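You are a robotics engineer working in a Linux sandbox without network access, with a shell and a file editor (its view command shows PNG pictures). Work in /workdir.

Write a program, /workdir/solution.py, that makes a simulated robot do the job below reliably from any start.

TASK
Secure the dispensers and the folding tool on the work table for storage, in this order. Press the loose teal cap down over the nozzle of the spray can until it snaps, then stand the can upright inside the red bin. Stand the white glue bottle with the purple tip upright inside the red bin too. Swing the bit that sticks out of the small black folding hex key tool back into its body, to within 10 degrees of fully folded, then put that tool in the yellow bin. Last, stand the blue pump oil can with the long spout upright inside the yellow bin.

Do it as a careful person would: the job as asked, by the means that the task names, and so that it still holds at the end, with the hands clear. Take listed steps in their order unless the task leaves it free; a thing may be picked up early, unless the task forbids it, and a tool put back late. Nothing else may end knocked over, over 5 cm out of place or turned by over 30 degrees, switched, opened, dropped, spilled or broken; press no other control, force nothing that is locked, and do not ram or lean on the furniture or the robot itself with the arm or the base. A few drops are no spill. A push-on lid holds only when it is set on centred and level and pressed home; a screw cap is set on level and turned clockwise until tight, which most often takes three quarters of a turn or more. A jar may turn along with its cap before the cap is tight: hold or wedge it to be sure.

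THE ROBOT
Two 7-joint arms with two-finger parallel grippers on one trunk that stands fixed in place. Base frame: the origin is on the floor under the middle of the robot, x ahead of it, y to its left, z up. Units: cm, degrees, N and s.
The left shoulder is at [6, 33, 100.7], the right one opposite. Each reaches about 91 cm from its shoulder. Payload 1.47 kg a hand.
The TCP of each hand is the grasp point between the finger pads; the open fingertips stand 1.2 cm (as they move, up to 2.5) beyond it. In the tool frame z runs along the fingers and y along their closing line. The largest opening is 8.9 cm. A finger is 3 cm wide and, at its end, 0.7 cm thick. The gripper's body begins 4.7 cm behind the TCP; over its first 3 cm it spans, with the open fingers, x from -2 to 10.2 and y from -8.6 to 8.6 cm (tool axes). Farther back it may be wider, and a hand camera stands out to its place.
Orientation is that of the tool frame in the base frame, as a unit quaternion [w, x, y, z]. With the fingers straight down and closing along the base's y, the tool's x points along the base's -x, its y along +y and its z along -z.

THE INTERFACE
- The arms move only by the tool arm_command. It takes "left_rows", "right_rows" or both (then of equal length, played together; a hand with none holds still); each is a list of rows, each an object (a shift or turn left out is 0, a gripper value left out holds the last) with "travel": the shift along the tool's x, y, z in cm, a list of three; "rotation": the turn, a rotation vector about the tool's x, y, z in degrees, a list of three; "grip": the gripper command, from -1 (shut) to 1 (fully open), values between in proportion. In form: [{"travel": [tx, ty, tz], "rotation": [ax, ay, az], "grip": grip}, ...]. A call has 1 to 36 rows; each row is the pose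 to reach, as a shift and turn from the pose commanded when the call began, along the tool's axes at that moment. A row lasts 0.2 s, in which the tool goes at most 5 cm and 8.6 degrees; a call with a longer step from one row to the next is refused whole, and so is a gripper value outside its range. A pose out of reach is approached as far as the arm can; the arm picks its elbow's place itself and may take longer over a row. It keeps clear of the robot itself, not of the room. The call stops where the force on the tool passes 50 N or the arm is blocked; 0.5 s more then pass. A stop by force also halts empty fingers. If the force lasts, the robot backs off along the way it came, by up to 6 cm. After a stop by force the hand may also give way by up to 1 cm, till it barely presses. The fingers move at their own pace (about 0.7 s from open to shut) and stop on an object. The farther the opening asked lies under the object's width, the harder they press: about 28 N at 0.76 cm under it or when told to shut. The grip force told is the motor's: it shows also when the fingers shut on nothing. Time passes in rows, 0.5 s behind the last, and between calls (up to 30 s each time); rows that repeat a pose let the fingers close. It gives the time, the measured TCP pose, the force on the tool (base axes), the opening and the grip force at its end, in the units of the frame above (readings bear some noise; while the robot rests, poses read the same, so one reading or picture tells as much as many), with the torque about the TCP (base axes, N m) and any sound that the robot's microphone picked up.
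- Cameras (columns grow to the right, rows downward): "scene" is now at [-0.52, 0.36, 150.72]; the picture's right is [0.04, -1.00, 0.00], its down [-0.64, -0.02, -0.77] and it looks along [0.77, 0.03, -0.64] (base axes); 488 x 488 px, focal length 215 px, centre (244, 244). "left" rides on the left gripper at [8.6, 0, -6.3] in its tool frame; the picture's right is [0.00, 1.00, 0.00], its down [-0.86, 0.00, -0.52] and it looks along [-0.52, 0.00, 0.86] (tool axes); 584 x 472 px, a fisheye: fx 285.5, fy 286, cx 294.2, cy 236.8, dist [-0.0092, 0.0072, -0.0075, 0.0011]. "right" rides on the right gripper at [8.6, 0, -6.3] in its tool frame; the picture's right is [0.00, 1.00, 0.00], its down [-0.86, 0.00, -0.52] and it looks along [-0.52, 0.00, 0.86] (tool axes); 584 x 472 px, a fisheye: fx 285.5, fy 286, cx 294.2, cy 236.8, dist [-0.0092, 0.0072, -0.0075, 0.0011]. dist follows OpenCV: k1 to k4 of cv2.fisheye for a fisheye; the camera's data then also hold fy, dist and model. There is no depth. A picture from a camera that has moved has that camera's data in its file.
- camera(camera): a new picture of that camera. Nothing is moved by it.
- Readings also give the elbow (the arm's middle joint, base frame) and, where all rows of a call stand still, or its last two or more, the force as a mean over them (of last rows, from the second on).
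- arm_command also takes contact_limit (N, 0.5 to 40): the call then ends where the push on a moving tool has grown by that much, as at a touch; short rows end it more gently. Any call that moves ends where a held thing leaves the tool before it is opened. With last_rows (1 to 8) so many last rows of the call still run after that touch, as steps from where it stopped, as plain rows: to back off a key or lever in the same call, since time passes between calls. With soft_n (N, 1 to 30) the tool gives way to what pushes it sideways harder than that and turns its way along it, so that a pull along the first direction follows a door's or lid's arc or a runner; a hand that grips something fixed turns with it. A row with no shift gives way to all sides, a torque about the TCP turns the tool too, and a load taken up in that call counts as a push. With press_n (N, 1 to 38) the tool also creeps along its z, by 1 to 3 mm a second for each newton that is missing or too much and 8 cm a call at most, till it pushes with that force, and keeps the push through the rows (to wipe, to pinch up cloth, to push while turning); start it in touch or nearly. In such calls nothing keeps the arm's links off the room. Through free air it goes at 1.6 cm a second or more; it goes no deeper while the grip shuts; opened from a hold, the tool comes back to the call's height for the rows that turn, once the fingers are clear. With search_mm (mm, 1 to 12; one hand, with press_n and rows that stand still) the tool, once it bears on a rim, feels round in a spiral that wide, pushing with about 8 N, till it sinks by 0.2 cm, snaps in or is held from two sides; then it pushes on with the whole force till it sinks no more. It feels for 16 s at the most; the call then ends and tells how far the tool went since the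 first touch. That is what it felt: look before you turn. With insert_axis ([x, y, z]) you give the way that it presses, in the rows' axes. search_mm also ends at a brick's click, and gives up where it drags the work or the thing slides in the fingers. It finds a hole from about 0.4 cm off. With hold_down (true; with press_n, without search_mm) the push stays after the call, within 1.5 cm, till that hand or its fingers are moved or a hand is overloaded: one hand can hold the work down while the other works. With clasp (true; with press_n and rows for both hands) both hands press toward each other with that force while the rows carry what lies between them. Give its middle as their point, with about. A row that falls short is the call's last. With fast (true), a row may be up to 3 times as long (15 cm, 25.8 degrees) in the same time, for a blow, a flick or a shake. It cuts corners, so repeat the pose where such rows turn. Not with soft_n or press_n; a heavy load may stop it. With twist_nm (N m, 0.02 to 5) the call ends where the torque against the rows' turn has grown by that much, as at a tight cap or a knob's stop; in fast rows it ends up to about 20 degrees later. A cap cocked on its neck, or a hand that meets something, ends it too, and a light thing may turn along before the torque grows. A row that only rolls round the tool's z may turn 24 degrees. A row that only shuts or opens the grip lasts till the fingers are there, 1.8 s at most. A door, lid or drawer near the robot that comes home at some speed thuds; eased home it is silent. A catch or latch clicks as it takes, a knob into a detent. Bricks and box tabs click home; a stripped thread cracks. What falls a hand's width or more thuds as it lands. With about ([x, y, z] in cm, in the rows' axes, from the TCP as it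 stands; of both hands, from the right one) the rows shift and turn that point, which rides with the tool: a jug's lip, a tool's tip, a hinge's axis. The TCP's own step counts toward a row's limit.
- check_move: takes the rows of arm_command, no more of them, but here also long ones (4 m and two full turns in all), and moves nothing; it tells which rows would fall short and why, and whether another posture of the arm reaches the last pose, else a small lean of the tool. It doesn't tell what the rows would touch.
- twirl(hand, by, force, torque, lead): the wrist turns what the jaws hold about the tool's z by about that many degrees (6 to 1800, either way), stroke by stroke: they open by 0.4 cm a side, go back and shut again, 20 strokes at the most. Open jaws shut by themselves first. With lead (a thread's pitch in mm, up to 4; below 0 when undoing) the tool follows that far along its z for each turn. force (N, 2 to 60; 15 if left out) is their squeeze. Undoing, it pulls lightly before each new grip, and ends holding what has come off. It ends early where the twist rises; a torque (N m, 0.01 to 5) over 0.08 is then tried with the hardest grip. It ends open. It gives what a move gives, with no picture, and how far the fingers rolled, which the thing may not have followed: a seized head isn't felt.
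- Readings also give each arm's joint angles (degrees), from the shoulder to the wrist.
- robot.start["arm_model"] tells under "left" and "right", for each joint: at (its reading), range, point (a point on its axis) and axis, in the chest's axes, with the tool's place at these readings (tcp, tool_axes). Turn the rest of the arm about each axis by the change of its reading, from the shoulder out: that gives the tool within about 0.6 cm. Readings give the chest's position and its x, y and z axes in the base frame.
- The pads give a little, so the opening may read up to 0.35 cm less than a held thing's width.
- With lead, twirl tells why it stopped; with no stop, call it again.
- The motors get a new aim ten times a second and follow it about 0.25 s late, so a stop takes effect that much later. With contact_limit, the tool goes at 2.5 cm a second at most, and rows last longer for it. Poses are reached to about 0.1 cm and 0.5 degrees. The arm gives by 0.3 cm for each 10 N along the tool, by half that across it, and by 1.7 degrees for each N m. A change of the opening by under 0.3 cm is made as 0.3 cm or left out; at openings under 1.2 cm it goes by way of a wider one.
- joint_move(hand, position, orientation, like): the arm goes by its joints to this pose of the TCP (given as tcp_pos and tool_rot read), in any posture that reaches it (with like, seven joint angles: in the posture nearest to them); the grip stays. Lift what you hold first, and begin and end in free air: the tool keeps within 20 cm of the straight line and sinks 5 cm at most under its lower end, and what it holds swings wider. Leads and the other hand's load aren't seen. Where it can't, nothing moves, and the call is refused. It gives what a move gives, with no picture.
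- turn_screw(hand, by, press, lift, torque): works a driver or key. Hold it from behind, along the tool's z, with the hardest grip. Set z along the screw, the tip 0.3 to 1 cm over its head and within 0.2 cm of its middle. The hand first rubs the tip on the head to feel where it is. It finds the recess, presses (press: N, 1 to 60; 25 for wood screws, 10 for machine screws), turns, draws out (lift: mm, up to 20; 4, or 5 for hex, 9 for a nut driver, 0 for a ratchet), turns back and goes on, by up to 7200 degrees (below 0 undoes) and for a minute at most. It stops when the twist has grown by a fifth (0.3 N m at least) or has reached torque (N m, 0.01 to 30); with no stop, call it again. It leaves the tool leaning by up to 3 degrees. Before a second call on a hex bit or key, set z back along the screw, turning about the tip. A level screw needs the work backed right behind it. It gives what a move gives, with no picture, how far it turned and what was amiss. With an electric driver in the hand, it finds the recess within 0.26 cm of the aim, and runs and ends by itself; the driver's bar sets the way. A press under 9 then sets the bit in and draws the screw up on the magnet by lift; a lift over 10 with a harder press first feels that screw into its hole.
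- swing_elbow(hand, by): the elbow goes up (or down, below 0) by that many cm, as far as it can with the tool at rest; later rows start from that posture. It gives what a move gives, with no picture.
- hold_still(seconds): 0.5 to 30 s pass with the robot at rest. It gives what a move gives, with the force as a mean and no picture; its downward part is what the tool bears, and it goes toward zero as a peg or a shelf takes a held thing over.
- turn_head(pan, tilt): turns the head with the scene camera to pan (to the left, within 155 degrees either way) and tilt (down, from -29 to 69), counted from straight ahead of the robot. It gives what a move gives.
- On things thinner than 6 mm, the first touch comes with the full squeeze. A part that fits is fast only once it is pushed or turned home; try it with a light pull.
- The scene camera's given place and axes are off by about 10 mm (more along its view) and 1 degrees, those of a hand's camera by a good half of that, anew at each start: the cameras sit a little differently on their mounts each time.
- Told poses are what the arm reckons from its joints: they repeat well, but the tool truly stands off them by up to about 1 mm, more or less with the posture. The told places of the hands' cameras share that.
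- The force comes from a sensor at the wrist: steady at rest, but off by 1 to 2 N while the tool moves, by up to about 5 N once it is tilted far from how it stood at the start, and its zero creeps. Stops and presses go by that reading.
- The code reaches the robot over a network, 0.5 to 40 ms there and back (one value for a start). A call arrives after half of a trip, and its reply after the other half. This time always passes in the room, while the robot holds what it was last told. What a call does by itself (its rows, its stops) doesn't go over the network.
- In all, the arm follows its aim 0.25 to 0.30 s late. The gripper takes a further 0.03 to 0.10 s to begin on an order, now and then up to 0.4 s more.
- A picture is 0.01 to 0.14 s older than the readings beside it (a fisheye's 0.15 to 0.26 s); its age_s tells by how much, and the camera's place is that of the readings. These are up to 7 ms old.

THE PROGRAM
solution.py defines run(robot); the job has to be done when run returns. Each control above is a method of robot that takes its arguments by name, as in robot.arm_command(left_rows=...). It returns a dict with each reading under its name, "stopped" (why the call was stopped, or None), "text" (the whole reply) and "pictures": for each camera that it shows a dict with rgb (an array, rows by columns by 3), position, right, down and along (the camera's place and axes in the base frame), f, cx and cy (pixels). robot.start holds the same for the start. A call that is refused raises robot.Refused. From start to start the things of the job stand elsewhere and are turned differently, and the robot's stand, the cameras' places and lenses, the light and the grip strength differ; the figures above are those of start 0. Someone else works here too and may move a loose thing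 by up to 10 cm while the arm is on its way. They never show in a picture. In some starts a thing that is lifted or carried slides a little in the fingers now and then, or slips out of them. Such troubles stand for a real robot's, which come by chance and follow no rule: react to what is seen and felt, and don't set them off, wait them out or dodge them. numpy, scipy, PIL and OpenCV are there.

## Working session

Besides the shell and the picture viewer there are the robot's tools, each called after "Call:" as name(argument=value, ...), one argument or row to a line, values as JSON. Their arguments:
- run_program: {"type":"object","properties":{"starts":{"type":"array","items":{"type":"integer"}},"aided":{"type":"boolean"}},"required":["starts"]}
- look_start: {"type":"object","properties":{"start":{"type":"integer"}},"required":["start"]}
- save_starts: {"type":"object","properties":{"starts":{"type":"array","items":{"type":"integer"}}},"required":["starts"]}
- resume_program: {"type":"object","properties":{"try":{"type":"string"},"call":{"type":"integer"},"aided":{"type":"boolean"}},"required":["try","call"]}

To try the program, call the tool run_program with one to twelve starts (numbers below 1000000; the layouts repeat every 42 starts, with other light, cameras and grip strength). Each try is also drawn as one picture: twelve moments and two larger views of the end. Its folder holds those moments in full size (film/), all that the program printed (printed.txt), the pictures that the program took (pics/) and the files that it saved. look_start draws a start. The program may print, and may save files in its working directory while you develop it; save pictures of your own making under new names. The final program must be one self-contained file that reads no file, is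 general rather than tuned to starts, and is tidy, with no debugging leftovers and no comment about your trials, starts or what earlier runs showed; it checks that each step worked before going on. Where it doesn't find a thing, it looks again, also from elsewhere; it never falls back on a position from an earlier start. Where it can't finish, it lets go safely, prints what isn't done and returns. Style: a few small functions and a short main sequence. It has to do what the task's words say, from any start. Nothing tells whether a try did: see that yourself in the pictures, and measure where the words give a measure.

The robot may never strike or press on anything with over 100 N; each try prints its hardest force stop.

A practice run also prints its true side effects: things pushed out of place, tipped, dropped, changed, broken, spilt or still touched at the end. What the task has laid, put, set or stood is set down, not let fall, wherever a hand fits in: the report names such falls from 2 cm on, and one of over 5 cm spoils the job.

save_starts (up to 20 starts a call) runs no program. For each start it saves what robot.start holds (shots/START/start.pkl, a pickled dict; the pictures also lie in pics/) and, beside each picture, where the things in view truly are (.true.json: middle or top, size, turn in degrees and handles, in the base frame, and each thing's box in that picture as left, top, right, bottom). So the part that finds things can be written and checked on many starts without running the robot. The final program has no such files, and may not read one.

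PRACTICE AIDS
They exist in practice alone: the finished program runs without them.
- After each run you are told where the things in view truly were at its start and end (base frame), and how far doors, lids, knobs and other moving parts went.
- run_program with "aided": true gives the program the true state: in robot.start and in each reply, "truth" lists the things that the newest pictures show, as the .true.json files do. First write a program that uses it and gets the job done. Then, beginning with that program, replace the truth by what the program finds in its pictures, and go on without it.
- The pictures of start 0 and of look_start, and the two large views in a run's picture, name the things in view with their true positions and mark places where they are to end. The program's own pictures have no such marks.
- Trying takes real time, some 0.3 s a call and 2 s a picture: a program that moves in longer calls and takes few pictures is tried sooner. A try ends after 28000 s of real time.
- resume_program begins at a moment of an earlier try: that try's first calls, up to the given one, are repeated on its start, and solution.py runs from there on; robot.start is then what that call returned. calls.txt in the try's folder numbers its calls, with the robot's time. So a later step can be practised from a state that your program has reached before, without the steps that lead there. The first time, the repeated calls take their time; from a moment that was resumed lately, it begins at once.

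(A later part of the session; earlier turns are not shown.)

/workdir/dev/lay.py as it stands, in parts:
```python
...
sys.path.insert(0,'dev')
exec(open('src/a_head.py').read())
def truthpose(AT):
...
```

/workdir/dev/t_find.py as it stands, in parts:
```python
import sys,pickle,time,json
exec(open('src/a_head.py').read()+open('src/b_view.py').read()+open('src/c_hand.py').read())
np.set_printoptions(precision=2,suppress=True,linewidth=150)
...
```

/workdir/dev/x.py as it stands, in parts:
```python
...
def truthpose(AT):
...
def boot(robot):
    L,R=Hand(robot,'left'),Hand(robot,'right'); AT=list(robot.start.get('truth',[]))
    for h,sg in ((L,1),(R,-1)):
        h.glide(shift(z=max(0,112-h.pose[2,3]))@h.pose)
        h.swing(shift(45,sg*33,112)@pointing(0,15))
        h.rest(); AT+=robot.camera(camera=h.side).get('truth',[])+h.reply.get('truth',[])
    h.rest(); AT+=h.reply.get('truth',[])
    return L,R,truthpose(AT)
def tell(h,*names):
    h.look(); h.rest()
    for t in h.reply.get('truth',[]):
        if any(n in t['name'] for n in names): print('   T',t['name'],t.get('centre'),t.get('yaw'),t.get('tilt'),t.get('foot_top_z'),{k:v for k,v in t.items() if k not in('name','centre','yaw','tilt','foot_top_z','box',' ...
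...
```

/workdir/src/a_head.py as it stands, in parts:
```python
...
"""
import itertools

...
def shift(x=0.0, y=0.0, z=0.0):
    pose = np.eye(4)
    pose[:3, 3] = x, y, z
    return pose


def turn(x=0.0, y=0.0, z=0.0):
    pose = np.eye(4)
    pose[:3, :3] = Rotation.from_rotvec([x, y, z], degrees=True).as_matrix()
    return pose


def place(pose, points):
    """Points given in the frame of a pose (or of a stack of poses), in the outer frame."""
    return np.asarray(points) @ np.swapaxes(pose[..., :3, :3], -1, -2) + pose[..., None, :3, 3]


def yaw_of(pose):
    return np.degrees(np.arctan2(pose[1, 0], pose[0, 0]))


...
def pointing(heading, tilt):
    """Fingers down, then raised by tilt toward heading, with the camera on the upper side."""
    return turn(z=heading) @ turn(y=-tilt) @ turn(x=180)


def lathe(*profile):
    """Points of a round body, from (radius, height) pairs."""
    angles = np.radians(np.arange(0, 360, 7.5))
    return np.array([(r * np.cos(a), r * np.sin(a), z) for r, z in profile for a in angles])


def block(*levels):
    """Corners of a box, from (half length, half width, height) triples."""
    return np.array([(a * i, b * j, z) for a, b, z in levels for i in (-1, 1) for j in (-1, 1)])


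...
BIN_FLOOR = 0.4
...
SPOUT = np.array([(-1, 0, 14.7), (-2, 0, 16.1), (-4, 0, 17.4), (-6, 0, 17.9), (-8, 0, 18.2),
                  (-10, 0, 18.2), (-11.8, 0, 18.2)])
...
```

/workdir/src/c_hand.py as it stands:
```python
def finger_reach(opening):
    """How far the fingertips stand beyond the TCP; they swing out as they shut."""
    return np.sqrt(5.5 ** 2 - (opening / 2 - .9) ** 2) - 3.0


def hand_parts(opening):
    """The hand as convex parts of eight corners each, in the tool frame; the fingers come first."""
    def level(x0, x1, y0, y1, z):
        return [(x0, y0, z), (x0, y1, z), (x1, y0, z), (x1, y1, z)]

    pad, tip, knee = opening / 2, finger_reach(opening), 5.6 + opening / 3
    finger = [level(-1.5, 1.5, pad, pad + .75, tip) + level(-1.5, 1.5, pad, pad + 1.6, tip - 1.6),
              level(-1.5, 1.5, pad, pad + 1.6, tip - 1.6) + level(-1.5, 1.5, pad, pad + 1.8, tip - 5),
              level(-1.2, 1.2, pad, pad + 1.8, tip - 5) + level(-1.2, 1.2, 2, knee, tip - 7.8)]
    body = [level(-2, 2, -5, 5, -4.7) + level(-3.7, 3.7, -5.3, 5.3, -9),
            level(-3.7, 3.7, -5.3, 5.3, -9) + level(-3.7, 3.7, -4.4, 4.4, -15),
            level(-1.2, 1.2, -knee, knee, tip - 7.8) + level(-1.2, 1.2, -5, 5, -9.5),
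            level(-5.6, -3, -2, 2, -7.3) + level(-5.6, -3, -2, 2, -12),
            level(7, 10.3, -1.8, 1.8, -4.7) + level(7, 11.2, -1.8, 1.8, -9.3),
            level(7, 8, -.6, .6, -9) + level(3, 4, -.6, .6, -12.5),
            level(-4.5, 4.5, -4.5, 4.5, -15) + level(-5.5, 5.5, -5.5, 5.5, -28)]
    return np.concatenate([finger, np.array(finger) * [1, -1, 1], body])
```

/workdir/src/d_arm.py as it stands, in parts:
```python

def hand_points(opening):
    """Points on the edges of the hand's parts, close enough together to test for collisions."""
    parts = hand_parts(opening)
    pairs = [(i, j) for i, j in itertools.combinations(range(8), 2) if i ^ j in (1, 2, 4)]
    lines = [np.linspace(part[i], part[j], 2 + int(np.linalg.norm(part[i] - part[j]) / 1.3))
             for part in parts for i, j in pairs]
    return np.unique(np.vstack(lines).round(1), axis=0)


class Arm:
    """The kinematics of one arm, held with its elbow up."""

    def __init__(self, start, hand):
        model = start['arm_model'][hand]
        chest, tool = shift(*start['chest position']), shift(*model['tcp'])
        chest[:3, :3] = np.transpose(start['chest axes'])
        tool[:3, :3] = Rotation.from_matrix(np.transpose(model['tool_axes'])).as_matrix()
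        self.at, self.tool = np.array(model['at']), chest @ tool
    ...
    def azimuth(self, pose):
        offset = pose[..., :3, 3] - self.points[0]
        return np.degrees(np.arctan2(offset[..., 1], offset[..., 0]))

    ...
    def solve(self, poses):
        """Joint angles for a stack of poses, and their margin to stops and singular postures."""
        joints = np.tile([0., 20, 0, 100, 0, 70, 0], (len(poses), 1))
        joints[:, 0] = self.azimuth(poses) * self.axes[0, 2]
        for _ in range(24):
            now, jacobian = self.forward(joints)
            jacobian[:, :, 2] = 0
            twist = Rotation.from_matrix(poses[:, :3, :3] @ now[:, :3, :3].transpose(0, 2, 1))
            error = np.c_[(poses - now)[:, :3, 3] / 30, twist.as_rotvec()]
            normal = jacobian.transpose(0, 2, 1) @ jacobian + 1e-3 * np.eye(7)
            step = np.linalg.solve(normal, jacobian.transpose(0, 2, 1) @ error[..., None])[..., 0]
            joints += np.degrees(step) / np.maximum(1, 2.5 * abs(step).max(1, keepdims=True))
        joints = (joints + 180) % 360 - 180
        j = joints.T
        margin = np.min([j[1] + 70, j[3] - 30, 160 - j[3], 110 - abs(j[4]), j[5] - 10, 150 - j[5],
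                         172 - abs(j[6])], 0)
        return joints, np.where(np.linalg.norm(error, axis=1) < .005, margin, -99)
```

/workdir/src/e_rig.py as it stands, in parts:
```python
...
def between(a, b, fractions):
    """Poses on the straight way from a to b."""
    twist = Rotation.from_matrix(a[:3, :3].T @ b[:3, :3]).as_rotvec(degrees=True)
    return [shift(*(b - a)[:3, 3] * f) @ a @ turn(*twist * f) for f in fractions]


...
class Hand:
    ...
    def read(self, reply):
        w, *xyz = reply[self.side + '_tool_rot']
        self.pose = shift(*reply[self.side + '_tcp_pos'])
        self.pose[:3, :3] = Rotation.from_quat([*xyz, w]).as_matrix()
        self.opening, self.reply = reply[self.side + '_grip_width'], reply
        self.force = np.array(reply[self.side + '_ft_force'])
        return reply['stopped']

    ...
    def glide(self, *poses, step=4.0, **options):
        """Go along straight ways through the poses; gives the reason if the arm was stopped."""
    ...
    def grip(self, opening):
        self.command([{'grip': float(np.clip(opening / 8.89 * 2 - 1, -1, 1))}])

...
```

View /workdir/dev/m.png

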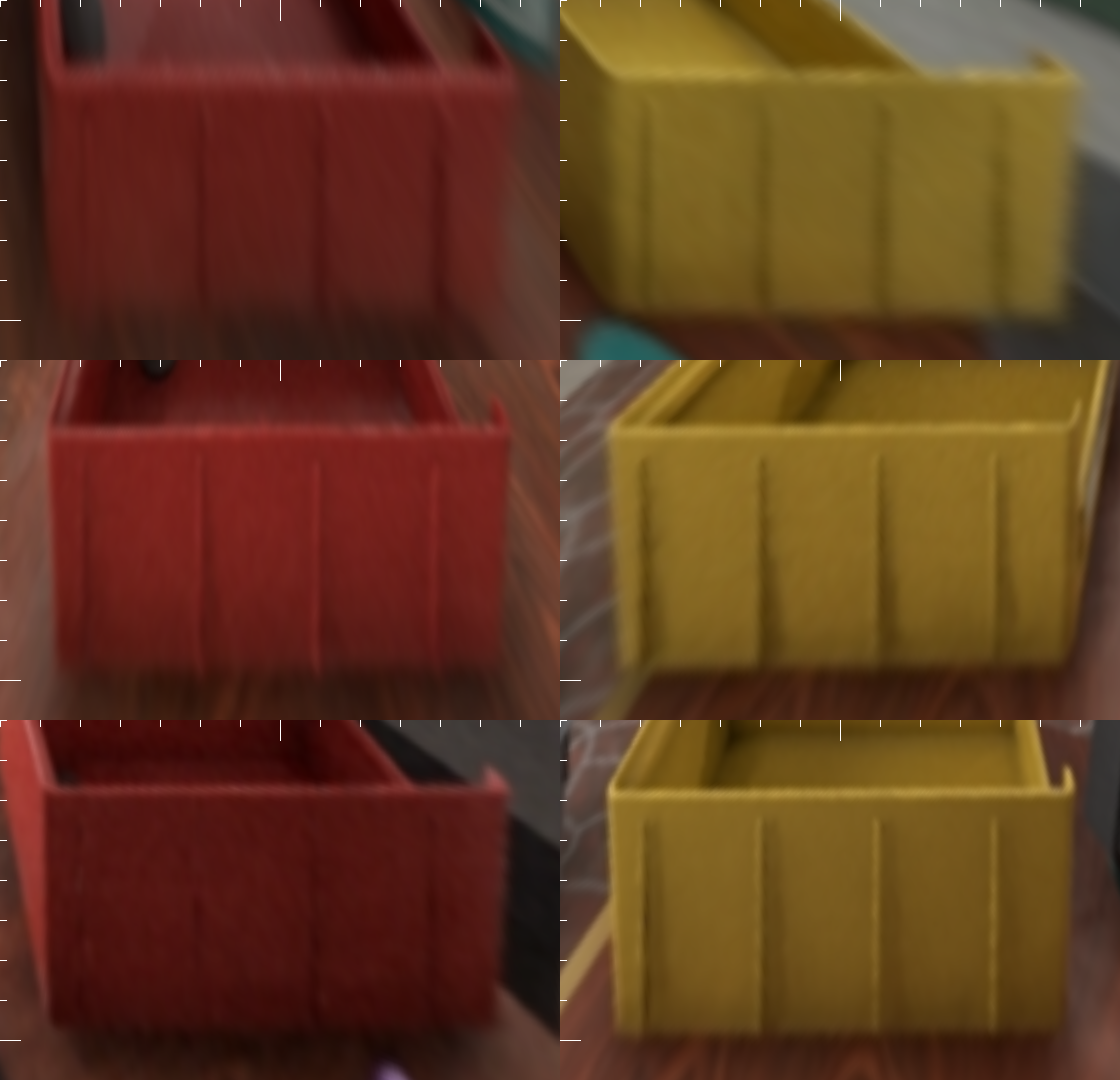

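```bash
cd /workdir; python - <<'E'
import re
s=open('src/c_hand.py').read()
print(s[:50])
d=open('src/d_arm.py').read()
old=d[d.index('def hand_points'):d.index('class Arm')]
new='''@functools.cache
def hand_points(opening):
    """Points on the hand's skin, close enough together to test for collisions."""
    skin = []
    for part in hand_parts(opening):
        grid = part.reshape(2, 2, 2, 3)
        for axis in range(3):
            near, far = grid.take(0, axis), grid.take(1, axis)
            grid = np.linspace(near, far, 2 + int(abs(far - near).max() / 1.2), axis=axis)
        skin += [grid.take([0, -1], axis).reshape(-1, 3) for axis in range(3)]
    return np.unique(np.vstack(skin).round(2), axis=0)


'''
d=d.replace(old,new)
d=d.replace("172 - abs(j[6])], 0)","172 - abs(j[6]), 75 - abs(self.azimuth(poses))], 0)")
open('src/d_arm.py','w').write(d)
a=open('src/a_head.py').read()
a=a.replace('import itertools','import functools\nimport itertools\nfrom collections import namedtuple')
open('src/a_head.py','w').write(a)
E
cat > src/f_plan.py <<'E'


# ---------------------------------------------------------------- planning

# The room a thing takes, as upright rounded boxes: x, y, half length, half width, radius, top.
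WALLS = [(0, 7.4, 11.5, .4, 0, 12.6), (0, -7.4, 11.5, .4, 0, 12.6), (-11.2, 0, .8, 7.4, 0, 12.6),
         (11.5, 0, .4, 7.4, 0, 6.8), (11.5, 6.6, .4, 1, 0, 12.6), (11.5, -6.6, .4, 1, 0, 12.6)]
SOLIDS = {
    'cap': [(0, 0, 0, 0, 3.3, 4.6)],
    'can': [(0, 0, 0, 0, 3.35, 16.2)],
    'capped can': [(0, 0, 0, 0, 3.35, 17.6)],
    'glue': [(0, 0, 0, 0, 3.4, 12.5), (0, 0, 0, 0, 1.5, 17.5)],
    'tool': [(0, 0, 4.1, 2.1, 0, 2.3)],
    'oil can': [(0, 0, 0, 0, 3.9, 9), (3, 0, 3, 0, .8, 13.2), (-6, 0, 6, 0, .6, 18.7)],
    'red bin': WALLS + [(-8.3, 0, 0, 4, 1.7, 1.5)],
    'yellow bin': WALLS,
}
# The points of a carried thing that may meet something.
BULK = {
    'cap': lathe((3.3, 0), (3.3, 4.6)),
    'capped can': lathe((3.35, 0), (2, 0), (3.35, 17.6)),
    'glue': lathe((3.4, 0), (2, 0), (3.4, 12), (1, 17.5)),
    'tool': np.mgrid[-4.1:4.1:9j, -2.05:2.05:5j, 0:2.2:2j].reshape(3, -1).T,
    'oil can': np.vstack([lathe((3.9, 0), (2.5, 0), (3.9, 7)), SPOUT - [0, 0, .4],
                          block((.2, .7, 2.4), (.2, .7, 12)) + [6.5, 0, 0]]),
}
HOVER = 6.5     # a hand comes down straight from so far above a grasp
CLEAR = 31      # so far above the table a hand is over everything

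Grasp = namedtuple('Grasp', 'pose width cost')


def grasp_at(x, lowest, heading, tilt, width, cost=0.0):
    """A grasp whose fingertips come down to the height lowest."""
    drop = finger_reach(width) * np.cos(np.radians(tilt)) + 1.5 * np.sin(np.radians(tilt))
    return Grasp(shift(x, 0, lowest + drop) @ pointing(heading, tilt), width, cost + tilt / 200)


GRASPS = {
    'cap': [grasp_at(0, 1, 0, tilt, 6.5) for tilt in (0, 15, 30)],
    'capped can': [grasp_at(0, lowest, 0, tilt, 6.6)
                   for lowest, tilt in ((11.6, 0), (11.9, 15), (12.3, 30), (12.6, 40))],
    'glue': [grasp_at(0, 12.9, 0, tilt, 3) for tilt in (0, 15, 30, 45)],
    'tool': [grasp_at(.5, .4, heading, tilt, 4.1) for heading in (0, 180) for tilt in (0, 10, 20, 30)],
    'oil can': [grasp_at(-1.5, 14, 0, tilt, .9) for tilt in (0, 15, 30)]
    + [grasp_at(-1.5, 14, 180, tilt, .9) for tilt in (0, 15, 30, 45)]
    + [grasp_at(.5, 9.55, 180, tilt, 3.9, .6) for tilt in (35, 50)],
}
PRESSES = [Grasp(shift(z=17.7) @ pointing(0, tilt) @ shift(min(tilt, 1.5), 0, -finger_reach(0)), 0, tilt / 100)
           for tilt in (0, 15, 30, 45)]


def options(pairs):
    """A stack of poses and their costs."""
    poses, costs = zip(*pairs)
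    return np.array(poses), np.array(costs, float)


def stances(name, pose):
    """Poses as which a thing may be taken: it is round, or it rights itself between the pads."""
    if name in ('tool', 'oil can'):
        return options((pose @ turn(z=yaw), abs(yaw) / 15) for yaw in (0, -8, 8, -16, 16, -24, 24))
    return options((pose @ turn(z=yaw), 0) for yaw in range(0, 360, 15))


def slots(name, pose):
    """Poses for a thing in the bin at this pose; they leave room for the thing that follows."""
    floor = pose @ shift(z=BIN_FLOOR)
    if name == 'tool':
        return options((floor @ shift(x, y, 4.1 * np.sin(np.radians(abs(dip)))) @ turn(z=yaw) @ turn(y=dip),
                        abs(dip) / 40 - abs(x) / 15)
                       for x in (-6, -4.5, 4.5, 6) for y in (-1.2, 0, 1.2)
                       for yaw in range(0, 360, 12) for dip in (-12, 0, 12))
    if name == 'oil can':
        pairs = [(shift(x, y) @ turn(z=yaw)) for x in (-5.5, -4.5, -3.5, 3.5, 4.5, 5.5, 6.3)
                 for y in (-1.5, 0, 1.5) for yaw in range(0, 360, 12)]
        return options((floor @ spot, max(0, *abs(place(spot, SPOUT)[-1, :2]) - [11, 6.8]) / 5) for spot in pairs)
    xs = (6.2, 6.8) if name == 'capped can' else (-2.4, -1.7)
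    return options((floor @ shift(x, y) @ turn(z=yaw), abs(y) / 20)
                   for x in xs for y in (-2, 0, 2) for yaw in range(0, 360, 15))


def room(points, things, wall):
    """For each row of points, how far it stays from the things and the wall (3 cm at most)."""
    gaps = np.minimum(points[..., 1] - wall, 3)
    for name, pose in things.items():
        near = (points[..., 2] < pose[2, 3] + 22) & (abs(points[..., 0] - pose[0, 3]) < 17) \
            & (abs(points[..., 1] - pose[1, 3]) < 17)
        x, y, z = place(np.linalg.inv(pose), points[near]).T
        for at_x, at_y, length, width, radius, top in SOLIDS[name]:
            aside = np.hypot(np.maximum(abs(x - at_x) - length, 0), np.maximum(abs(y - at_y) - width, 0))
            gaps[near] = np.minimum(gaps[near], np.maximum(aside - radius, z - top))
    return gaps.min(-1)


def choose(arm, choices, grasp, skin, things, wall):
    """The best of a thing's poses for this grasp, as (merit, pose of the hand), or None."""
    poses, costs = choices[0] @ grasp.pose, choices[1] + grasp.cost
    margin = np.full(len(poses), 20.)
    for rise in (HOVER, 0):
        margin = np.minimum(margin, arm.solve(shift(z=rise) @ poses)[1])
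        poses, costs, margin = poses[margin > 0], costs[margin > 0], margin[margin > 0]
        if not len(poses):
            return None
    points = place(poses, skin).astype(np.float32)
    gaps = room(points, things, wall)
    beyond = np.maximum(points[..., 0].max(1) - poses[:, 0, 3] - 6, 0)
    merits = 2 * np.sqrt(np.clip(gaps, 0, 2)) + margin / 25 - beyond / 25 - costs
    best = np.argmax(np.where(gaps > .15, merits, -99))
    return (merits[best], poses[best]) if gaps[best] > .15 else None


def skin_of(name, grasp, opening):
    """The points of a hand and of the thing that it carries."""
    return np.vstack([hand_points(opening), place(np.linalg.inv(grasp.pose), BULK[name])])


def column(arm, pose, top):
    """Poses from a pose up to the height top, drawn in or out as far as the arm needs."""
    heights = np.linspace(0, top - pose[2, 3], 2 + int(abs(top - pose[2, 3]) / 4))[1:]
    bearing = np.radians(arm.azimuth(pose))
    pulls = sorted(np.arange(-15, 26), key=abs)
    poses = np.array([[shift(-pull * np.cos(bearing), -pull * np.sin(bearing), height) @ pose
                       for pull in pulls] for height in heights])
    margins = arm.solve(poses.reshape(-1, 4, 4))[1].reshape(len(heights), -1)
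    needed = np.minimum(np.minimum(heights - HOVER, 6)[:, None], margins.max(1, keepdims=True))
    return [row[np.argmax(fine)] for row, fine in zip(poses, margins >= needed)]


def arc(arm, a, b):
    """Poses from a to b that turn about the upright the way round that the wrist allows."""
    def heading(pose):
        return (yaw_of(pose @ turn(z=90)) + 90 - arm.azimuth(pose) + 180) % 360 - 180 + arm.azimuth(pose)

    swing, fractions = heading(b) - heading(a), np.linspace(0, 1, 13)[1:]
    unturned = between(a, b @ np.linalg.inv(b) @ spun(b, -swing), fractions)
    return [spun(pose, swing * f) for pose, f in zip(unturned, fractions)]


def spun(pose, yaw):
    """A pose turned about the upright through its own origin."""
    return shift(*pose[:3, 3]) @ turn(z=yaw) @ shift(*-pose[:3, 3]) @ pose
E
sed -i 's/b @ np.linalg.inv(b) @ spun(b, -swing)/spun(b, -swing)/' src/f_plan.py
cat > dev/alltruth.py <<'E'
# full layouts from saved starts, filled in from run reports where things were hidden
exec(open('/workdir/dev/x.py').read())
import json,re,os
def layout(s):
    AT=[]
    for f in glob.glob(f'/workdir/shots/{s}/pics/*.true.json'): AT+=json.load(open(f))['things']
    for f in glob.glob(f'/workdir/runs/009_start{s}/S.pkl'): AT+=pickle.load(open(f,'rb'))[1]
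    T=truthpose(AT)
    if 'red bin' not in T:
        for t in AT:
            if t['name']=='parts bin' and 'top' in t and t['top'][1]<20: T['red bin']=shift(*t['top'][:2],71.5)@turn(z=t['yaw']-90)
    for k in T: T[k][2,3]=71.5
    return T
E
cat > dev/t_plan.py <<'E'
exec(open('/workdir/dev/alltruth.py').read())
st=pickle.load(open('shots/1/start.pkl','rb')); A={h:Arm(st,h) for h in('left','right')}
print(len(hand_points(4)))
def plan(name,pose,goals,things,wall,hands=('left','right')):
    out=[]
    for h in hands:
        for k,g in enumerate(GRASPS[name]):
            a=choose(A[h],stances(name,pose),g,hand_points(g.width+2),things,wall)
            b=a and choose(A[h],goals,g,skin_of(name,g,g.width+1),things,wall)
            if b: out.append((a[0]+b[0],h,k,a,b))
    return max(out,key=lambda o:o[0]) if out else None
for s in map(int,sys.argv[1:]):
    T=layout(s); t0=time.time()
    if 'cap' not in T or 'red bin' not in T: print(s,'incomplete'); continue
    wall=T['cap'][1,3]-92; edge=T['cap'][0,3]-5; line=f'{s}:'
    stage=options((shift(x,y,71.5)@turn(z=yaw),np.hypot(x-48,y-8)/15) for x in np.arange(edge+6.5,edge+20,4) for y in range(-4,25,4) for yaw in range(0,360,30))
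    for name in ('cap','capped can','glue','tool','oil can'):
        pose=T.pop(name); things=dict(T)
        if name=='cap': goals=stances('cap',T['can']@shift(z=13)); things['can']=T['can']@shift(z=-6)
        else: goals=slots(name,T['red bin' if name in('capped can','glue') else 'yellow bin'])
        for leg in range(2):
            p=plan(name,pose,goals,things,wall); direct=p is not None
            if not direct: p=plan(name,pose,stage,things,wall)
            if p is None: line+=f' {name[:6]} FAIL'; break
            g=GRASPS[name][p[2]]; new=p[4][1]@np.linalg.inv(g.pose)
            ga=room(place(p[3][1],hand_points(g.width+2))[None],things,wall)[0]; gb=room(place(p[4][1],skin_of(name,g,g.width+1))[None],things,wall)[0]
            off=(yaw_of(np.linalg.inv(pose)@p[3][1]@np.linalg.inv(g.pose)) if name in('tool','oil can') else 0)
            line+=f" {name[:6]}{'' if direct else '>'}[{p[1][0]}{p[2]} {ga:.1f} {gb:.1f}"+(f' off{off:.0f}' if abs(off)>1 else '')
            if direct and name in('tool','oil can'):
                q=np.linalg.inv(T['yellow bin'])@new; line+=f' @{q[0,3]:.1f},{q[1,3]:.1f},{yaw_of(q):.0f},{np.degrees(np.arcsin(q[2,0])):.0f}'
            line+=']'; pose=new
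            if direct: break
        if name=='cap': T['capped can']=T.pop('can')
        else: T[name]=shift(*pose[:2,3],71.9)@turn(z=yaw_of(pose))
    print(line,f'{time.time()-t0:.0f}s',flush=True)
E
(python dev/t_plan.py 0 1 2 5 6 8 9 11 12 13 > /tmp/p1.txt 2>&1 &) ; python dev/t_plan.py 15 17 18 19 26 27 28 29 30; sleep 20; cat /tmp/p1.txt
```

```text
def finger_reach(opening):
    """How far the fi
1826
15: cap[l0 3.0 2.4] capped[l1 3.0 1.6] glue[r0 3.0 1.4] tool[l0 3.0 0.5 @4.5,1.2,84,0] oil ca>[r3 3.0 3.0] oil ca[l3 3.0 1.6 @-4.5,0.0,48,0] 14s
17: cap[r1 2.6 2.8] capped[l1 3.0 1.5] glue[l0 3.0 1.4] tool[l0 3.0 0.5 @4.5,1.2,84,0] oil ca[l6 3.0 1.1 off-16 @-3.5,0.0,-144,-0] 10s
18: cap[r1 2.3 2.8] capped[l0 3.0 1.6] glue[l0 3.0 1.4] tool[l5 1.4 0.5 @6.0,1.2,-96,12] oil ca>[r4 3.0 1.9] oil ca[l0 3.0 1.8 @-3.5,0.0,36,0] 22s
19: cap[l1 2.4 2.8] capped[l0 2.5 1.5] glue[r0 2.1 1.4] tool[l0 3.0 0.5 @4.5,-1.2,-96,0] oil ca>[r1 3.0 3.0] oil ca[l3 3.0 1.6 @-4.5,0.0,48,-0] 20s
26: cap[l0 2.4 2.8] capped[r1 2.0 1.5] glue[r1 3.0 1.4] tool[l5 1.9 0.5 @6.0,1.2,-96,12] oil ca>[r5 3.0 3.0] oil ca[l3 3.0 1.8 @-3.5,0.0,36,-0] 14s
27: cap[r1 1.9 2.8] capped[r2 3.0 1.5] glue[r0 3.0 1.4] tool[l0 3.0 0.5 @4.5,1.2,84,0] oil ca>[r0 3.0 2.7] oil ca[l3 3.0 1.6 @-4.5,0.0,48,-0] 21s
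28: cap[l2 0.8 2.8] capped[r0 3.0 1.5] glue[r0 3.0 1.4] tool[l0 3.0 0.5 @4.5,1.2,84,0] oil ca>[r0 3.0 2.6] oil ca[l3 2.8 1.6 @-4.5,0.0,48,0] 20s
29: cap[l0 2.6 2.8] capped[l0 2.2 1.5] glue[r0 3.0 1.4] tool[l0 3.0 0.5 @4.5,-1.2,-96,0] oil ca[l6 3.0 1.6 @-3.5,0.0,-132,0] 14s
30: cap[r1 2.7 2.8] capped[l0 3.0 1.5] glue[l0 3.0 1.4] tool[l0 0.8 0.5 @4.5,-1.2,-96,0] oil ca>[r0 3.0 3.0] oil ca[l0 3.0 1.5 @-4.5,0.0,-48,0] 21s
1826
0: cap[l0 1.0 2.8] capped[r0 3.0 1.6] glue[r0 3.0 1.4] tool[l5 0.6 0.5 @4.5,1.2,-84,12] oil ca>[r2 3.0 3.0] oil ca[l0 3.0 1.6 @-3.5,-0.0,132,0] 8s
1: cap[r0 2.4 2.8] capped[r0 3.0 1.5] glue[r0 3.0 1.4] tool[l0 3.0 0.5 @4.5,-1.2,-96,0] oil ca[r6 3.0 1.1 @-3.5,-0.0,-144,-0] 11s
2: cap[l0 0.2 2.8] capped[r0 2.2 1.5] glue[r0 3.0 1.4] tool[l0 3.0 0.5 @4.5,1.2,96,0] oil ca>[r0 3.0 2.8] oil ca[l0 3.0 1.6 @-3.5,0.0,-132,0] 16s
5: cap[l1 2.0 2.8] capped[l1 3.0 1.5] glue[r0 3.0 1.4] tool[l2 1.1 0.3 off16 @6.0,1.2,84,-12] oil ca>[r1 3.0 2.2] oil ca[l3 2.7 1.8 @-3.5,0.0,36,0] 15s
6: cap[r2 3.0 2.8] capped[l0 3.0 1.6] glue[l0 3.0 1.4] tool[l0 3.0 0.5 @4.5,1.2,96,0] oil ca>[r4 3.0 2.1] oil ca[l0 2.2 1.6 @-3.5,-0.0,-132,0] 22s
8: cap[l1 2.1 2.8] capped[r0 3.0 1.6] glue[r0 3.0 1.4] tool[l0 3.0 0.5 @4.5,1.2,96,0] oil ca>[r3 3.0 2.9] oil ca[l0 3.0 1.6 @-3.5,0.0,-48,0] 18s
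9: cap[l0 1.4 2.8] capped[r0 3.0 1.5] glue[r0 2.1 1.4] tool[l0 3.0 0.5 @4.5,1.2,84,0] oil ca>[r0 3.0 2.2] oil ca[l3 2.8 1.6 @-4.5,0.0,48,-0] 21s
11: cap[l0 2.8 2.8] capped[r0 3.0 1.6] glue[r0 3.0 1.4] tool[l1 1.1 0.3 off8 @6.0,-1.2,-96,-12] oil ca>[r3 3.0 3.0] oil ca[l0 3.0 2.0 @-3.5,0.0,36,0] 16s
12: cap[l1 1.2 2.8] capped[l0 3.0 1.6] glue[r0 3.0 1.4] tool[l5 3.0 0.5 @6.0,-1.2,96,12] oil ca>[r0 3.0 3.0] oil ca[l3 3.0 1.8 @-3.5,0.0,-36,-0] 17s
13: cap[r0 2.0 2.8] capped[l0 3.0 1.6] glue[r0 3.0 1.4] tool[l5 2.4 0.5 @6.0,1.2,-96,12] oil ca>[r0 3.0 3.0] oil ca[l1 3.0 2.0 @-4.5,0.0,-36,-0] 18s
```

```bash
cd /workdir; python - <<'E'
s=open('src/c_hand.py').read()
s=s.replace("""            level(7, 10.3, -1.8, 1.8, -4.7) + level(7, 11.2, -1.8, 1.8, -9.3),
            level(7, 8, -.6, .6, -9) + level(3, 4, -.6, .6, -12.5),
""","""            level(7, 10.3, -1.8, 1.8, -4.7) + level(7, 11.2, -1.8, 1.8, -9.3),
            level(2, 7, -1, 1, -5.5) + level(3, 7, -1, 1, -12.5),
""")
open('src/c_hand.py','w').write(s)
E
cat > dev/t_tool.py <<'E'
exec(open('/workdir/dev/alltruth.py').read())
things={'yellow bin':shift(50,0,0)}
for heading in (0,180):
  for gx in (0.5,-2,2.5):
    for tilt in (0,10,20,30,40,50):
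        g=grasp_at(gx,.4,heading,tilt,4.1); skin=skin_of('tool',g,4.9); row=[]
        for xs in ((-7,-6,-5,-4),(4,5,6,7)):
          for dip in (0,12):
            P=[(x,y,yaw,d) for x in xs for y in (-2,-1,0,1,2) for yaw in range(0,181,10) for d in {dip,-dip}]
            poses=np.array([shift(50+x,y,.4+4.1*np.sin(np.radians(abs(d))))@turn(z=yaw)@turn(y=d) for x,y,yaw,d in P])
            gaps=room(place(poses@g.pose,skin).astype(np.float32),things,-99); k=np.argmax(gaps); row.append(f'{gaps[k]:.2f} {P[k]}'.ljust(24))
        print(heading,gx,tilt,*row)
  break
E
python dev/t_tool.py
```

```text
0 0.5 0 0.00 (-7, -2, 0, 0)      0.00 (-7, -2, 0, 12)     0.00 (4, -2, 0, 0)       0.04 (4, -1, 30, 12)    
0 0.5 10 0.00 (-7, -2, 0, 0)      0.00 (-7, -2, 0, 12)     0.00 (4, -2, 0, 0)       0.00 (4, -2, 0, 12)     
0 0.5 20 0.00 (-7, -2, 0, 0)      0.00 (-7, -2, 0, 12)     0.00 (4, -2, 0, 0)       0.00 (4, -2, 0, 12)     
0 0.5 30 0.00 (-7, -2, 0, 0)      0.00 (-7, -2, 0, 12)     0.00 (4, -2, 0, 0)       0.00 (4, -2, 0, 12)     
0 0.5 40 0.00 (-7, -2, 0, 0)      0.00 (-7, -2, 0, 12)     0.00 (4, -2, 0, 0)       0.00 (4, -2, 0, 12)     
0 0.5 50 0.00 (-7, -2, 0, 0)      0.00 (-7, -2, 0, 12)     0.00 (4, -2, 0, 0)       0.00 (4, -2, 0, 12)     
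0 -2 0 0.00 (-7, -2, 0, 0)      0.00 (-7, -2, 0, 12)     0.00 (4, 2, 90, 0)       0.04 (6, 0, 30, 12)     
0 -2 10 0.00 (-7, -2, 0, 0)      0.00 (-7, -2, 0, 12)     0.00 (4, -2, 0, 0)       0.00 (4, -2, 0, 12)     
0 -2 20 0.05 (-4, 2, 150, 0)     0.00 (-7, -2, 0, 12)     0.05 (4, 2, 30, 0)       0.11 (4, 1, 30, 12)     
0 -2 30 0.00 (-7, -2, 0, 0)      0.00 (-7, -2, 0, 12)     0.00 (4, -2, 0, 0)       0.00 (4, -2, 0, 12)     
0 -2 40 0.00 (-7, -2, 0, 0)      0.00 (-7, -2, 0, 12)     0.00 (4, -2, 0, 0)       0.00 (4, -2, 0, 12)     
0 -2 50 0.00 (-7, -2, 0, 0)      0.00 (-7, -2, 0, 12)     0.00 (4, -2, 0, 0)       0.00 (4, -2, 0, 12)     
0 2.5 0 0.00 (-7, -2, 0, 0)      0.00 (-7, -2, 0, 12)     0.00 (4, -2, 0, 0)       0.00 (4, -2, 0, 12)     
0 2.5 10 0.00 (-7, -2, 0, 0)      0.00 (-7, -2, 0, 12)     0.00 (4, -2, 0, 0)       0.00 (4, -2, 0, 12)     
0 2.5 20 0.00 (-7, -2, 0, 0)      0.00 (-7, -2, 0, 12)     0.00 (4, -2, 0, 0)       0.00 (4, -2, 0, 12)     
0 2.5 30 0.00 (-7, -2, 0, 0)      0.00 (-7, -2, 0, 12)     0.00 (4, -2, 0, 0)       0.00 (4, -2, 0, 12)     
0 2.5 40 0.00 (-7, -2, 0, 0)      0.00 (-7, -2, 0, 12)     0.00 (4, -2, 0, 0)       0.00 (4, -2, 0, 12)     
0 2.5 50 0.00 (-7, -2, 0, 0)      0.00 (-7, -2, 0, 12)     0.00 (4, -2, 0, 0)       0.00 (4, -2, 0, 12)     
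```

```bash
cd /workdir; cat > solution.py <<'E'
exec(open('/workdir/dev/x.py').read())
def run(robot):
    L,R,T=boot(robot)
    B=T['yellow bin']; wall=B[0,3]-7.3; y=B[1,3]; top=84.0
    L.grip(4.9)
    def probe(tag,p,O):
        P=shift(*p,top)@O
        L.glide(shift(z=3.5)@P); L.glide(shift(z=-3)@P)
        s=L.glide(shift(z=-11)@P,contact_limit=2.5,step=.4); print(tag,round(top-L.pose[2,3],2),bool(s),L.opening)
        L.glide(shift(z=3.5)@P)
    L.swing(shift(wall-5,y,100)@pointing(0,0))
    for d in (2.6,3.5,4.5,5.5,6.3,7,8.5,10,10.8,11.6): probe(f'x {d}',(wall-d,y),pointing(0,0))
    L.swing(shift(wall-5,y,100)@pointing(90,0))
    for d in (5,5.7,6.3,6.7,7,7.3,7.6): probe(f'y {d}',(wall-d,y),pointing(90,0))
    L.swing(shift(wall+5,y,100)@pointing(0,0))
    for d in (2.6,3.3,4.2,5.2,6): probe(f'x -{d}',(wall+14.6+d,y),pointing(0,0))
    tell(L,'bin')
E
```

```text
(no output)
```

Call:
run_program(
  starts=[9],
  aided=true,
)

```text
start 9: the program ran to its end; ended at 167 s after 104 calls; force stops 0; side effects: none; picture: runs/014_start9/film.png
truly, at the start (base frame, cm): contact cleaner can middle [51.4, 12.7, 79.6], turned -137.0 degrees; glue bottle middle [59.7, -26.9, 80.2], turned -22.0 degrees; folding hex key tool middle [65.7, 17.4, 72.6], turned 167.0 degrees; parts bin middle [56.2, 45.2, 77.7], turned 0.0 degrees; oil can middle [58.2, -52.8, 80.8], turned 71.0 degrees; parts bin top [56.2, 45.2, 71.9], turned 0.0 degrees; lid middle [52.0, 23.0, 73.8], turned 90.0 degrees; parts bin middle [58.0, -10.0, 77.7], turned 180.0 degrees
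truly, at the end (base frame, cm): contact cleaner can middle [51.4, 12.7, 79.6], turned -137.0 degrees; parts bin top [58.0, -10.0, 71.9], turned 180.0 degrees; glue bottle middle [59.7, -26.9, 80.2], turned -22.0 degrees; fold-out cross-head bit middle [64.3, 12.3, 72.5], turned to 178.0 degrees (shut 0.0, open 180.0); folding hex key tool middle [65.7, 17.4, 72.6], turned 167.0 degrees; parts bin middle [56.6, 45.3, 77.7], turned -1.0 degrees; oil can middle [58.2, -52.8, 80.8], turned 71.0 degrees; parts bin top [56.6, 45.3, 71.9], turned -1.0 degrees; grit crumb by the sockets middle [83.2, 43.5, 71.8], turned -58.0 degrees; grit crumb by the sockets middle [83.7, 41.2, 71.8], turned -30.0 degrees; grit crumb by the sockets middle [83.9, 39.0, 71.7], turned -29.0 degrees; grit crumb by the sockets middle [83.9, 37.3, 71.8], turned 22.0 degrees; grit crumb by the sockets middle [83.6, 34.4, 71.7], turned 55.0 degrees; grit crumb by the sockets middle [83.3, 32.2, 71.8], turned -122.0 degrees; steel parts dish middle [90.0, 42.5, 72.3], turned 94.0 degrees; six millimetre hex key middle [65.6, 19.6, 72.7], turned to 0.0 degrees (shut 0.0, open 180.0)
truly, parts that move: fold-out cross-head bit turns from 0 (shut) to 180 (open) degrees: 178 at the start, 178 to 178 on the way, 178 at the end; six millimetre hex key turns from 0 (shut) to 180 (open) degrees: 0 at the start, 0 to 0 on the way, 0 at the end; five millimetre hex key turns from 0 (shut) to 180 (open) degrees: 0 at the start, 0 to 0 on the way, 0 at the end
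x 2.6 4.63 True 4.88
x 3.5 10.16 True 4.88
x 4.5 10.19 True 4.88
x 5.5 10.3 True 4.88
x 6.3 9.76 True 4.88
x 7 9.26 True 4.88
x 8.5 7.16 True 4.88
x 10 6.82 True 4.88
x 10.8 8.1 True 4.88
x 11.6 11.05 False 4.88
y 5 2.9 True 4.88
y 5.7 3.61 True 4.88
y 6.3 4.23 True 4.88
y 6.7 4.53 True 4.88
y 7 10.95 True 4.88
y 7.3 10.99 True 4.88
y 7.6 10.98 True 4.88
x -2.6 4.63 True 4.88
x -3.3 8.79 True 4.88
x -4.2 8.15 True 4.88
x -5.2 8.18 True 4.88
x -6 8.16 True 4.88
   T parts bin None 180.0 None None {'top': [58.0, -10.0, 71.9]}
   T parts bin [56.6, 45.3, 77.7] -1.0 0 [71.5, 84.0] {}
   T parts bin None -1.0 None None {'top': [56.6, 45.3, 71.9]}
```

```bash
cd /workdir; python - <<'E'
s=open('src/c_hand.py').read()
i=s.index("    finger = [")
s=s[:i]+'''    finger = [level(-1.5, 1.5, pad, pad + .75, tip) + level(-1.5, 1.5, pad, pad + 1.6, tip - 1.6),
              level(-1.5, 1.5, pad, pad + 1.6, tip - 1.6) + level(-1.5, 1.5, pad, pad + 1.8, tip - 4.6),
              level(-1.2, 1.2, pad, pad + 1.8, tip - 4.6) + level(-1.2, 1.2, 2, knee, tip - 7.2)]
    body = [level(-2.6, 2.7, -5, 5, -4.6) + level(-3, 3.2, -5.3, 5.3, -9.5),
            level(-3, 3.2, -5.3, 5.3, -9.5) + level(-3.8, 3.8, -4.4, 4.4, -15),
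            level(-1.2, 1.2, -knee, knee, tip - 7.2) + level(-1.2, 1.2, -5.5, 5.5, -9.5),
            level(-6, -3, -2, 2, -8.1) + level(-6, -3, -2, 2, -12),
            level(8.8, 10, -1.8, 1.8, -6.2) + level(6.7, 11.4, -1.8, 1.8, -9.3),
            level(3, 10, -1.5, 1.5, -10.1) + level(3, 8, -1.5, 1.5, -12.5),
            level(-4.5, 4.5, -4.5, 4.5, -15) + level(-5.5, 5.5, -5.5, 5.5, -28)]
    return np.concatenate([finger, np.array(finger) * [1, -1, 1], body])
'''
open('src/c_hand.py','w').write(s)
s=open('src/f_plan.py').read()
s=s.replace("""[grasp_at(.5, .4, heading, tilt, 4.1) for heading in (0, 180) for tilt in (0, 10, 20, 30)]""","""[grasp_at(x, .4, heading, tilt, 4.1)
             for x, heading in ((.7, 0), (-.7, 180)) for tilt in (0, 10, 20, 30)]""")
s=s.replace("""for x in (-6, -4.5, 4.5, 6) for y in (-1.2, 0, 1.2)
                       for yaw in range(0, 360, 12) for dip in (-12, 0, 12))""","""for x in (-4, 4.5, 5.5) for y in (-1.8, -.9, 0, .9, 1.8)
                       for yaw in range(0, 360, 15) for dip in (-10, 0, 10))""")
s=s.replace("for tilt in (0, 15, 30)],\n    'capped","for tilt in (0, 15, 30, 45)],\n    'capped")
open('src/f_plan.py','w').write(s)
E
(python dev/t_plan.py 0 1 2 5 6 8 9 11 12 13 > /tmp/p1.txt 2>&1 &) ; python dev/t_plan.py 15 17 18 19 26 27 28 29 30; sleep 10; cat /tmp/p1.txt
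```

```text
1904
15: cap[l0 3.0 2.4] capped[l1 3.0 1.6] glue[r0 3.0 1.4] tool[l1 3.0 1.0 @4.5,0.9,90,-10] oil ca>[r3 3.0 3.0] oil ca[l3 3.0 1.6 @-4.5,0.0,48,0] 18s
17: cap[r1 2.6 2.8] capped[l1 3.0 1.5] glue[l0 3.0 1.4] tool[l1 3.0 1.0 @4.5,0.9,90,-10] oil ca[l6 3.0 1.1 off-16 @-3.5,0.0,-144,-0] 11s
18: cap[r1 2.1 2.8] capped[l0 3.0 1.6] glue[l0 3.0 1.4] tool[l6 1.9 0.9 off-8 @4.5,0.9,-90,10] oil ca>[r4 3.0 1.9] oil ca[l3 3.0 1.6 @-3.5,0.0,-132,-0] 24s
19: cap[l1 2.3 2.8] capped[l0 2.5 1.5] glue[r0 2.1 1.4] tool[l5 3.0 1.0 @4.5,0.9,-90,10] oil ca>[r1 3.0 3.0] oil ca[l3 3.0 1.6 @-4.5,0.0,48,-0] 20s
26: cap[l0 2.5 2.8] capped[r1 2.0 1.5] glue[r1 3.0 1.4] tool[l6 2.6 0.9 @4.5,-0.9,90,10] oil ca>[r5 3.0 3.0] oil ca[l0 3.0 1.6 @-3.5,0.0,-132,0] 14s
27: cap[r0 1.9 2.8] capped[r2 3.0 1.5] glue[r0 3.0 1.4] tool[l4 3.0 0.8 @4.5,-1.8,90,-10] oil ca>[r0 3.0 2.7] oil ca[l3 3.0 1.6 @-4.5,0.0,48,-0] 21s
28: cap[l1 1.4 2.8] capped[r0 3.0 1.5] glue[r0 3.0 1.4] tool[l0 3.0 0.5 @4.5,1.8,90,0] oil ca>[r1 3.0 2.6] oil ca[l3 2.8 1.6 @-4.5,0.0,48,0] 20s
29: cap[l0 2.2 2.8] capped[l0 2.2 1.5] glue[r0 3.0 1.4] tool[l5 3.0 1.0 @4.5,-0.9,90,10] oil ca[l6 3.0 1.6 @-3.5,0.0,-132,0] 12s
30: cap[r1 2.7 2.8] capped[l0 3.0 1.5] glue[l0 3.0 1.4] tool[l1 0.8 1.0 @4.5,-0.9,-90,-10] oil ca>[r0 3.0 3.0] oil ca[l0 3.0 1.6 @-4.5,0.0,-48,0] 17s
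1904
0: cap[l0 0.9 2.8] capped[r0 3.0 1.6] glue[r0 3.0 1.4] tool[l4 3.0 0.8 @4.5,-1.8,90,-10] oil ca>[r2 3.0 3.0] oil ca[l0 3.0 1.6 @-3.5,-0.0,132,0] 11s
1: cap[r0 2.8 2.8] capped[r0 3.0 1.5] glue[r0 3.0 1.4] tool[l1 3.0 1.0 @4.5,0.9,90,-10] oil ca[r6 3.0 1.1 @-3.5,-0.0,-144,-0] 14s
2: cap FAIL capped[r0 2.2 1.5] glue[r0 3.0 1.4] tool[l1 3.0 1.0 @4.5,0.9,90,-10] oil ca>[r0 3.0 2.8] oil ca[l0 3.0 1.6 @-3.5,0.0,-132,0] 19s
5: cap[l1 2.0 2.8] capped[l1 3.0 1.5] glue[r0 3.0 1.4] tool[l4 1.3 0.5 @4.5,1.8,-90,-0] oil ca>[r1 3.0 2.2] oil ca[l3 2.7 1.6 @-3.5,0.0,132,0] 16s
6: cap[r2 2.3 2.8] capped[l0 3.0 1.6] glue[l0 3.0 1.4] tool[l4 3.0 0.8 @4.5,-1.8,90,-10] oil ca>[r4 3.0 2.1] oil ca[l0 2.2 1.6 @-3.5,-0.0,-132,0] 20s
8: cap[l1 1.8 2.8] capped[r0 3.0 1.6] glue[r0 3.0 1.4] tool[l5 3.0 1.0 @4.5,-0.9,90,10] oil ca>[r3 3.0 2.9] oil ca[l0 3.0 1.6 @-4.5,0.0,-48,0] 19s
9: cap[l0 1.7 2.8] capped[r0 3.0 1.5] glue[r0 2.1 1.4] tool[l5 3.0 1.0 @4.5,0.9,-90,10] oil ca>[r0 3.0 2.2] oil ca[l3 2.8 1.6 @-4.5,0.0,48,-0] 21s
11: cap[l0 2.8 2.8] capped[r0 3.0 1.6] glue[r0 3.0 1.4] tool[l4 1.2 0.8 @4.5,-1.8,90,-10] oil ca>[r3 3.0 3.0] oil ca[l0 3.0 1.6 @-3.5,0.0,-132,0] 14s
12: cap[l1 1.4 2.8] capped[l0 3.0 1.6] glue[r0 3.0 1.4] tool[l5 3.0 1.0 @4.5,-0.9,90,10] oil ca>[r0 3.0 3.0] oil ca[l0 3.0 1.6 @-3.5,0.0,132,0] 14s
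13: cap[r0 2.3 2.8] capped[l0 3.0 1.6] glue[r0 3.0 1.4] tool[l5 3.0 1.0 @4.5,0.9,-90,10] oil ca>[r0 3.0 3.0] oil ca[l3 3.0 1.5 @-3.5,0.0,-48,0] 15s
```

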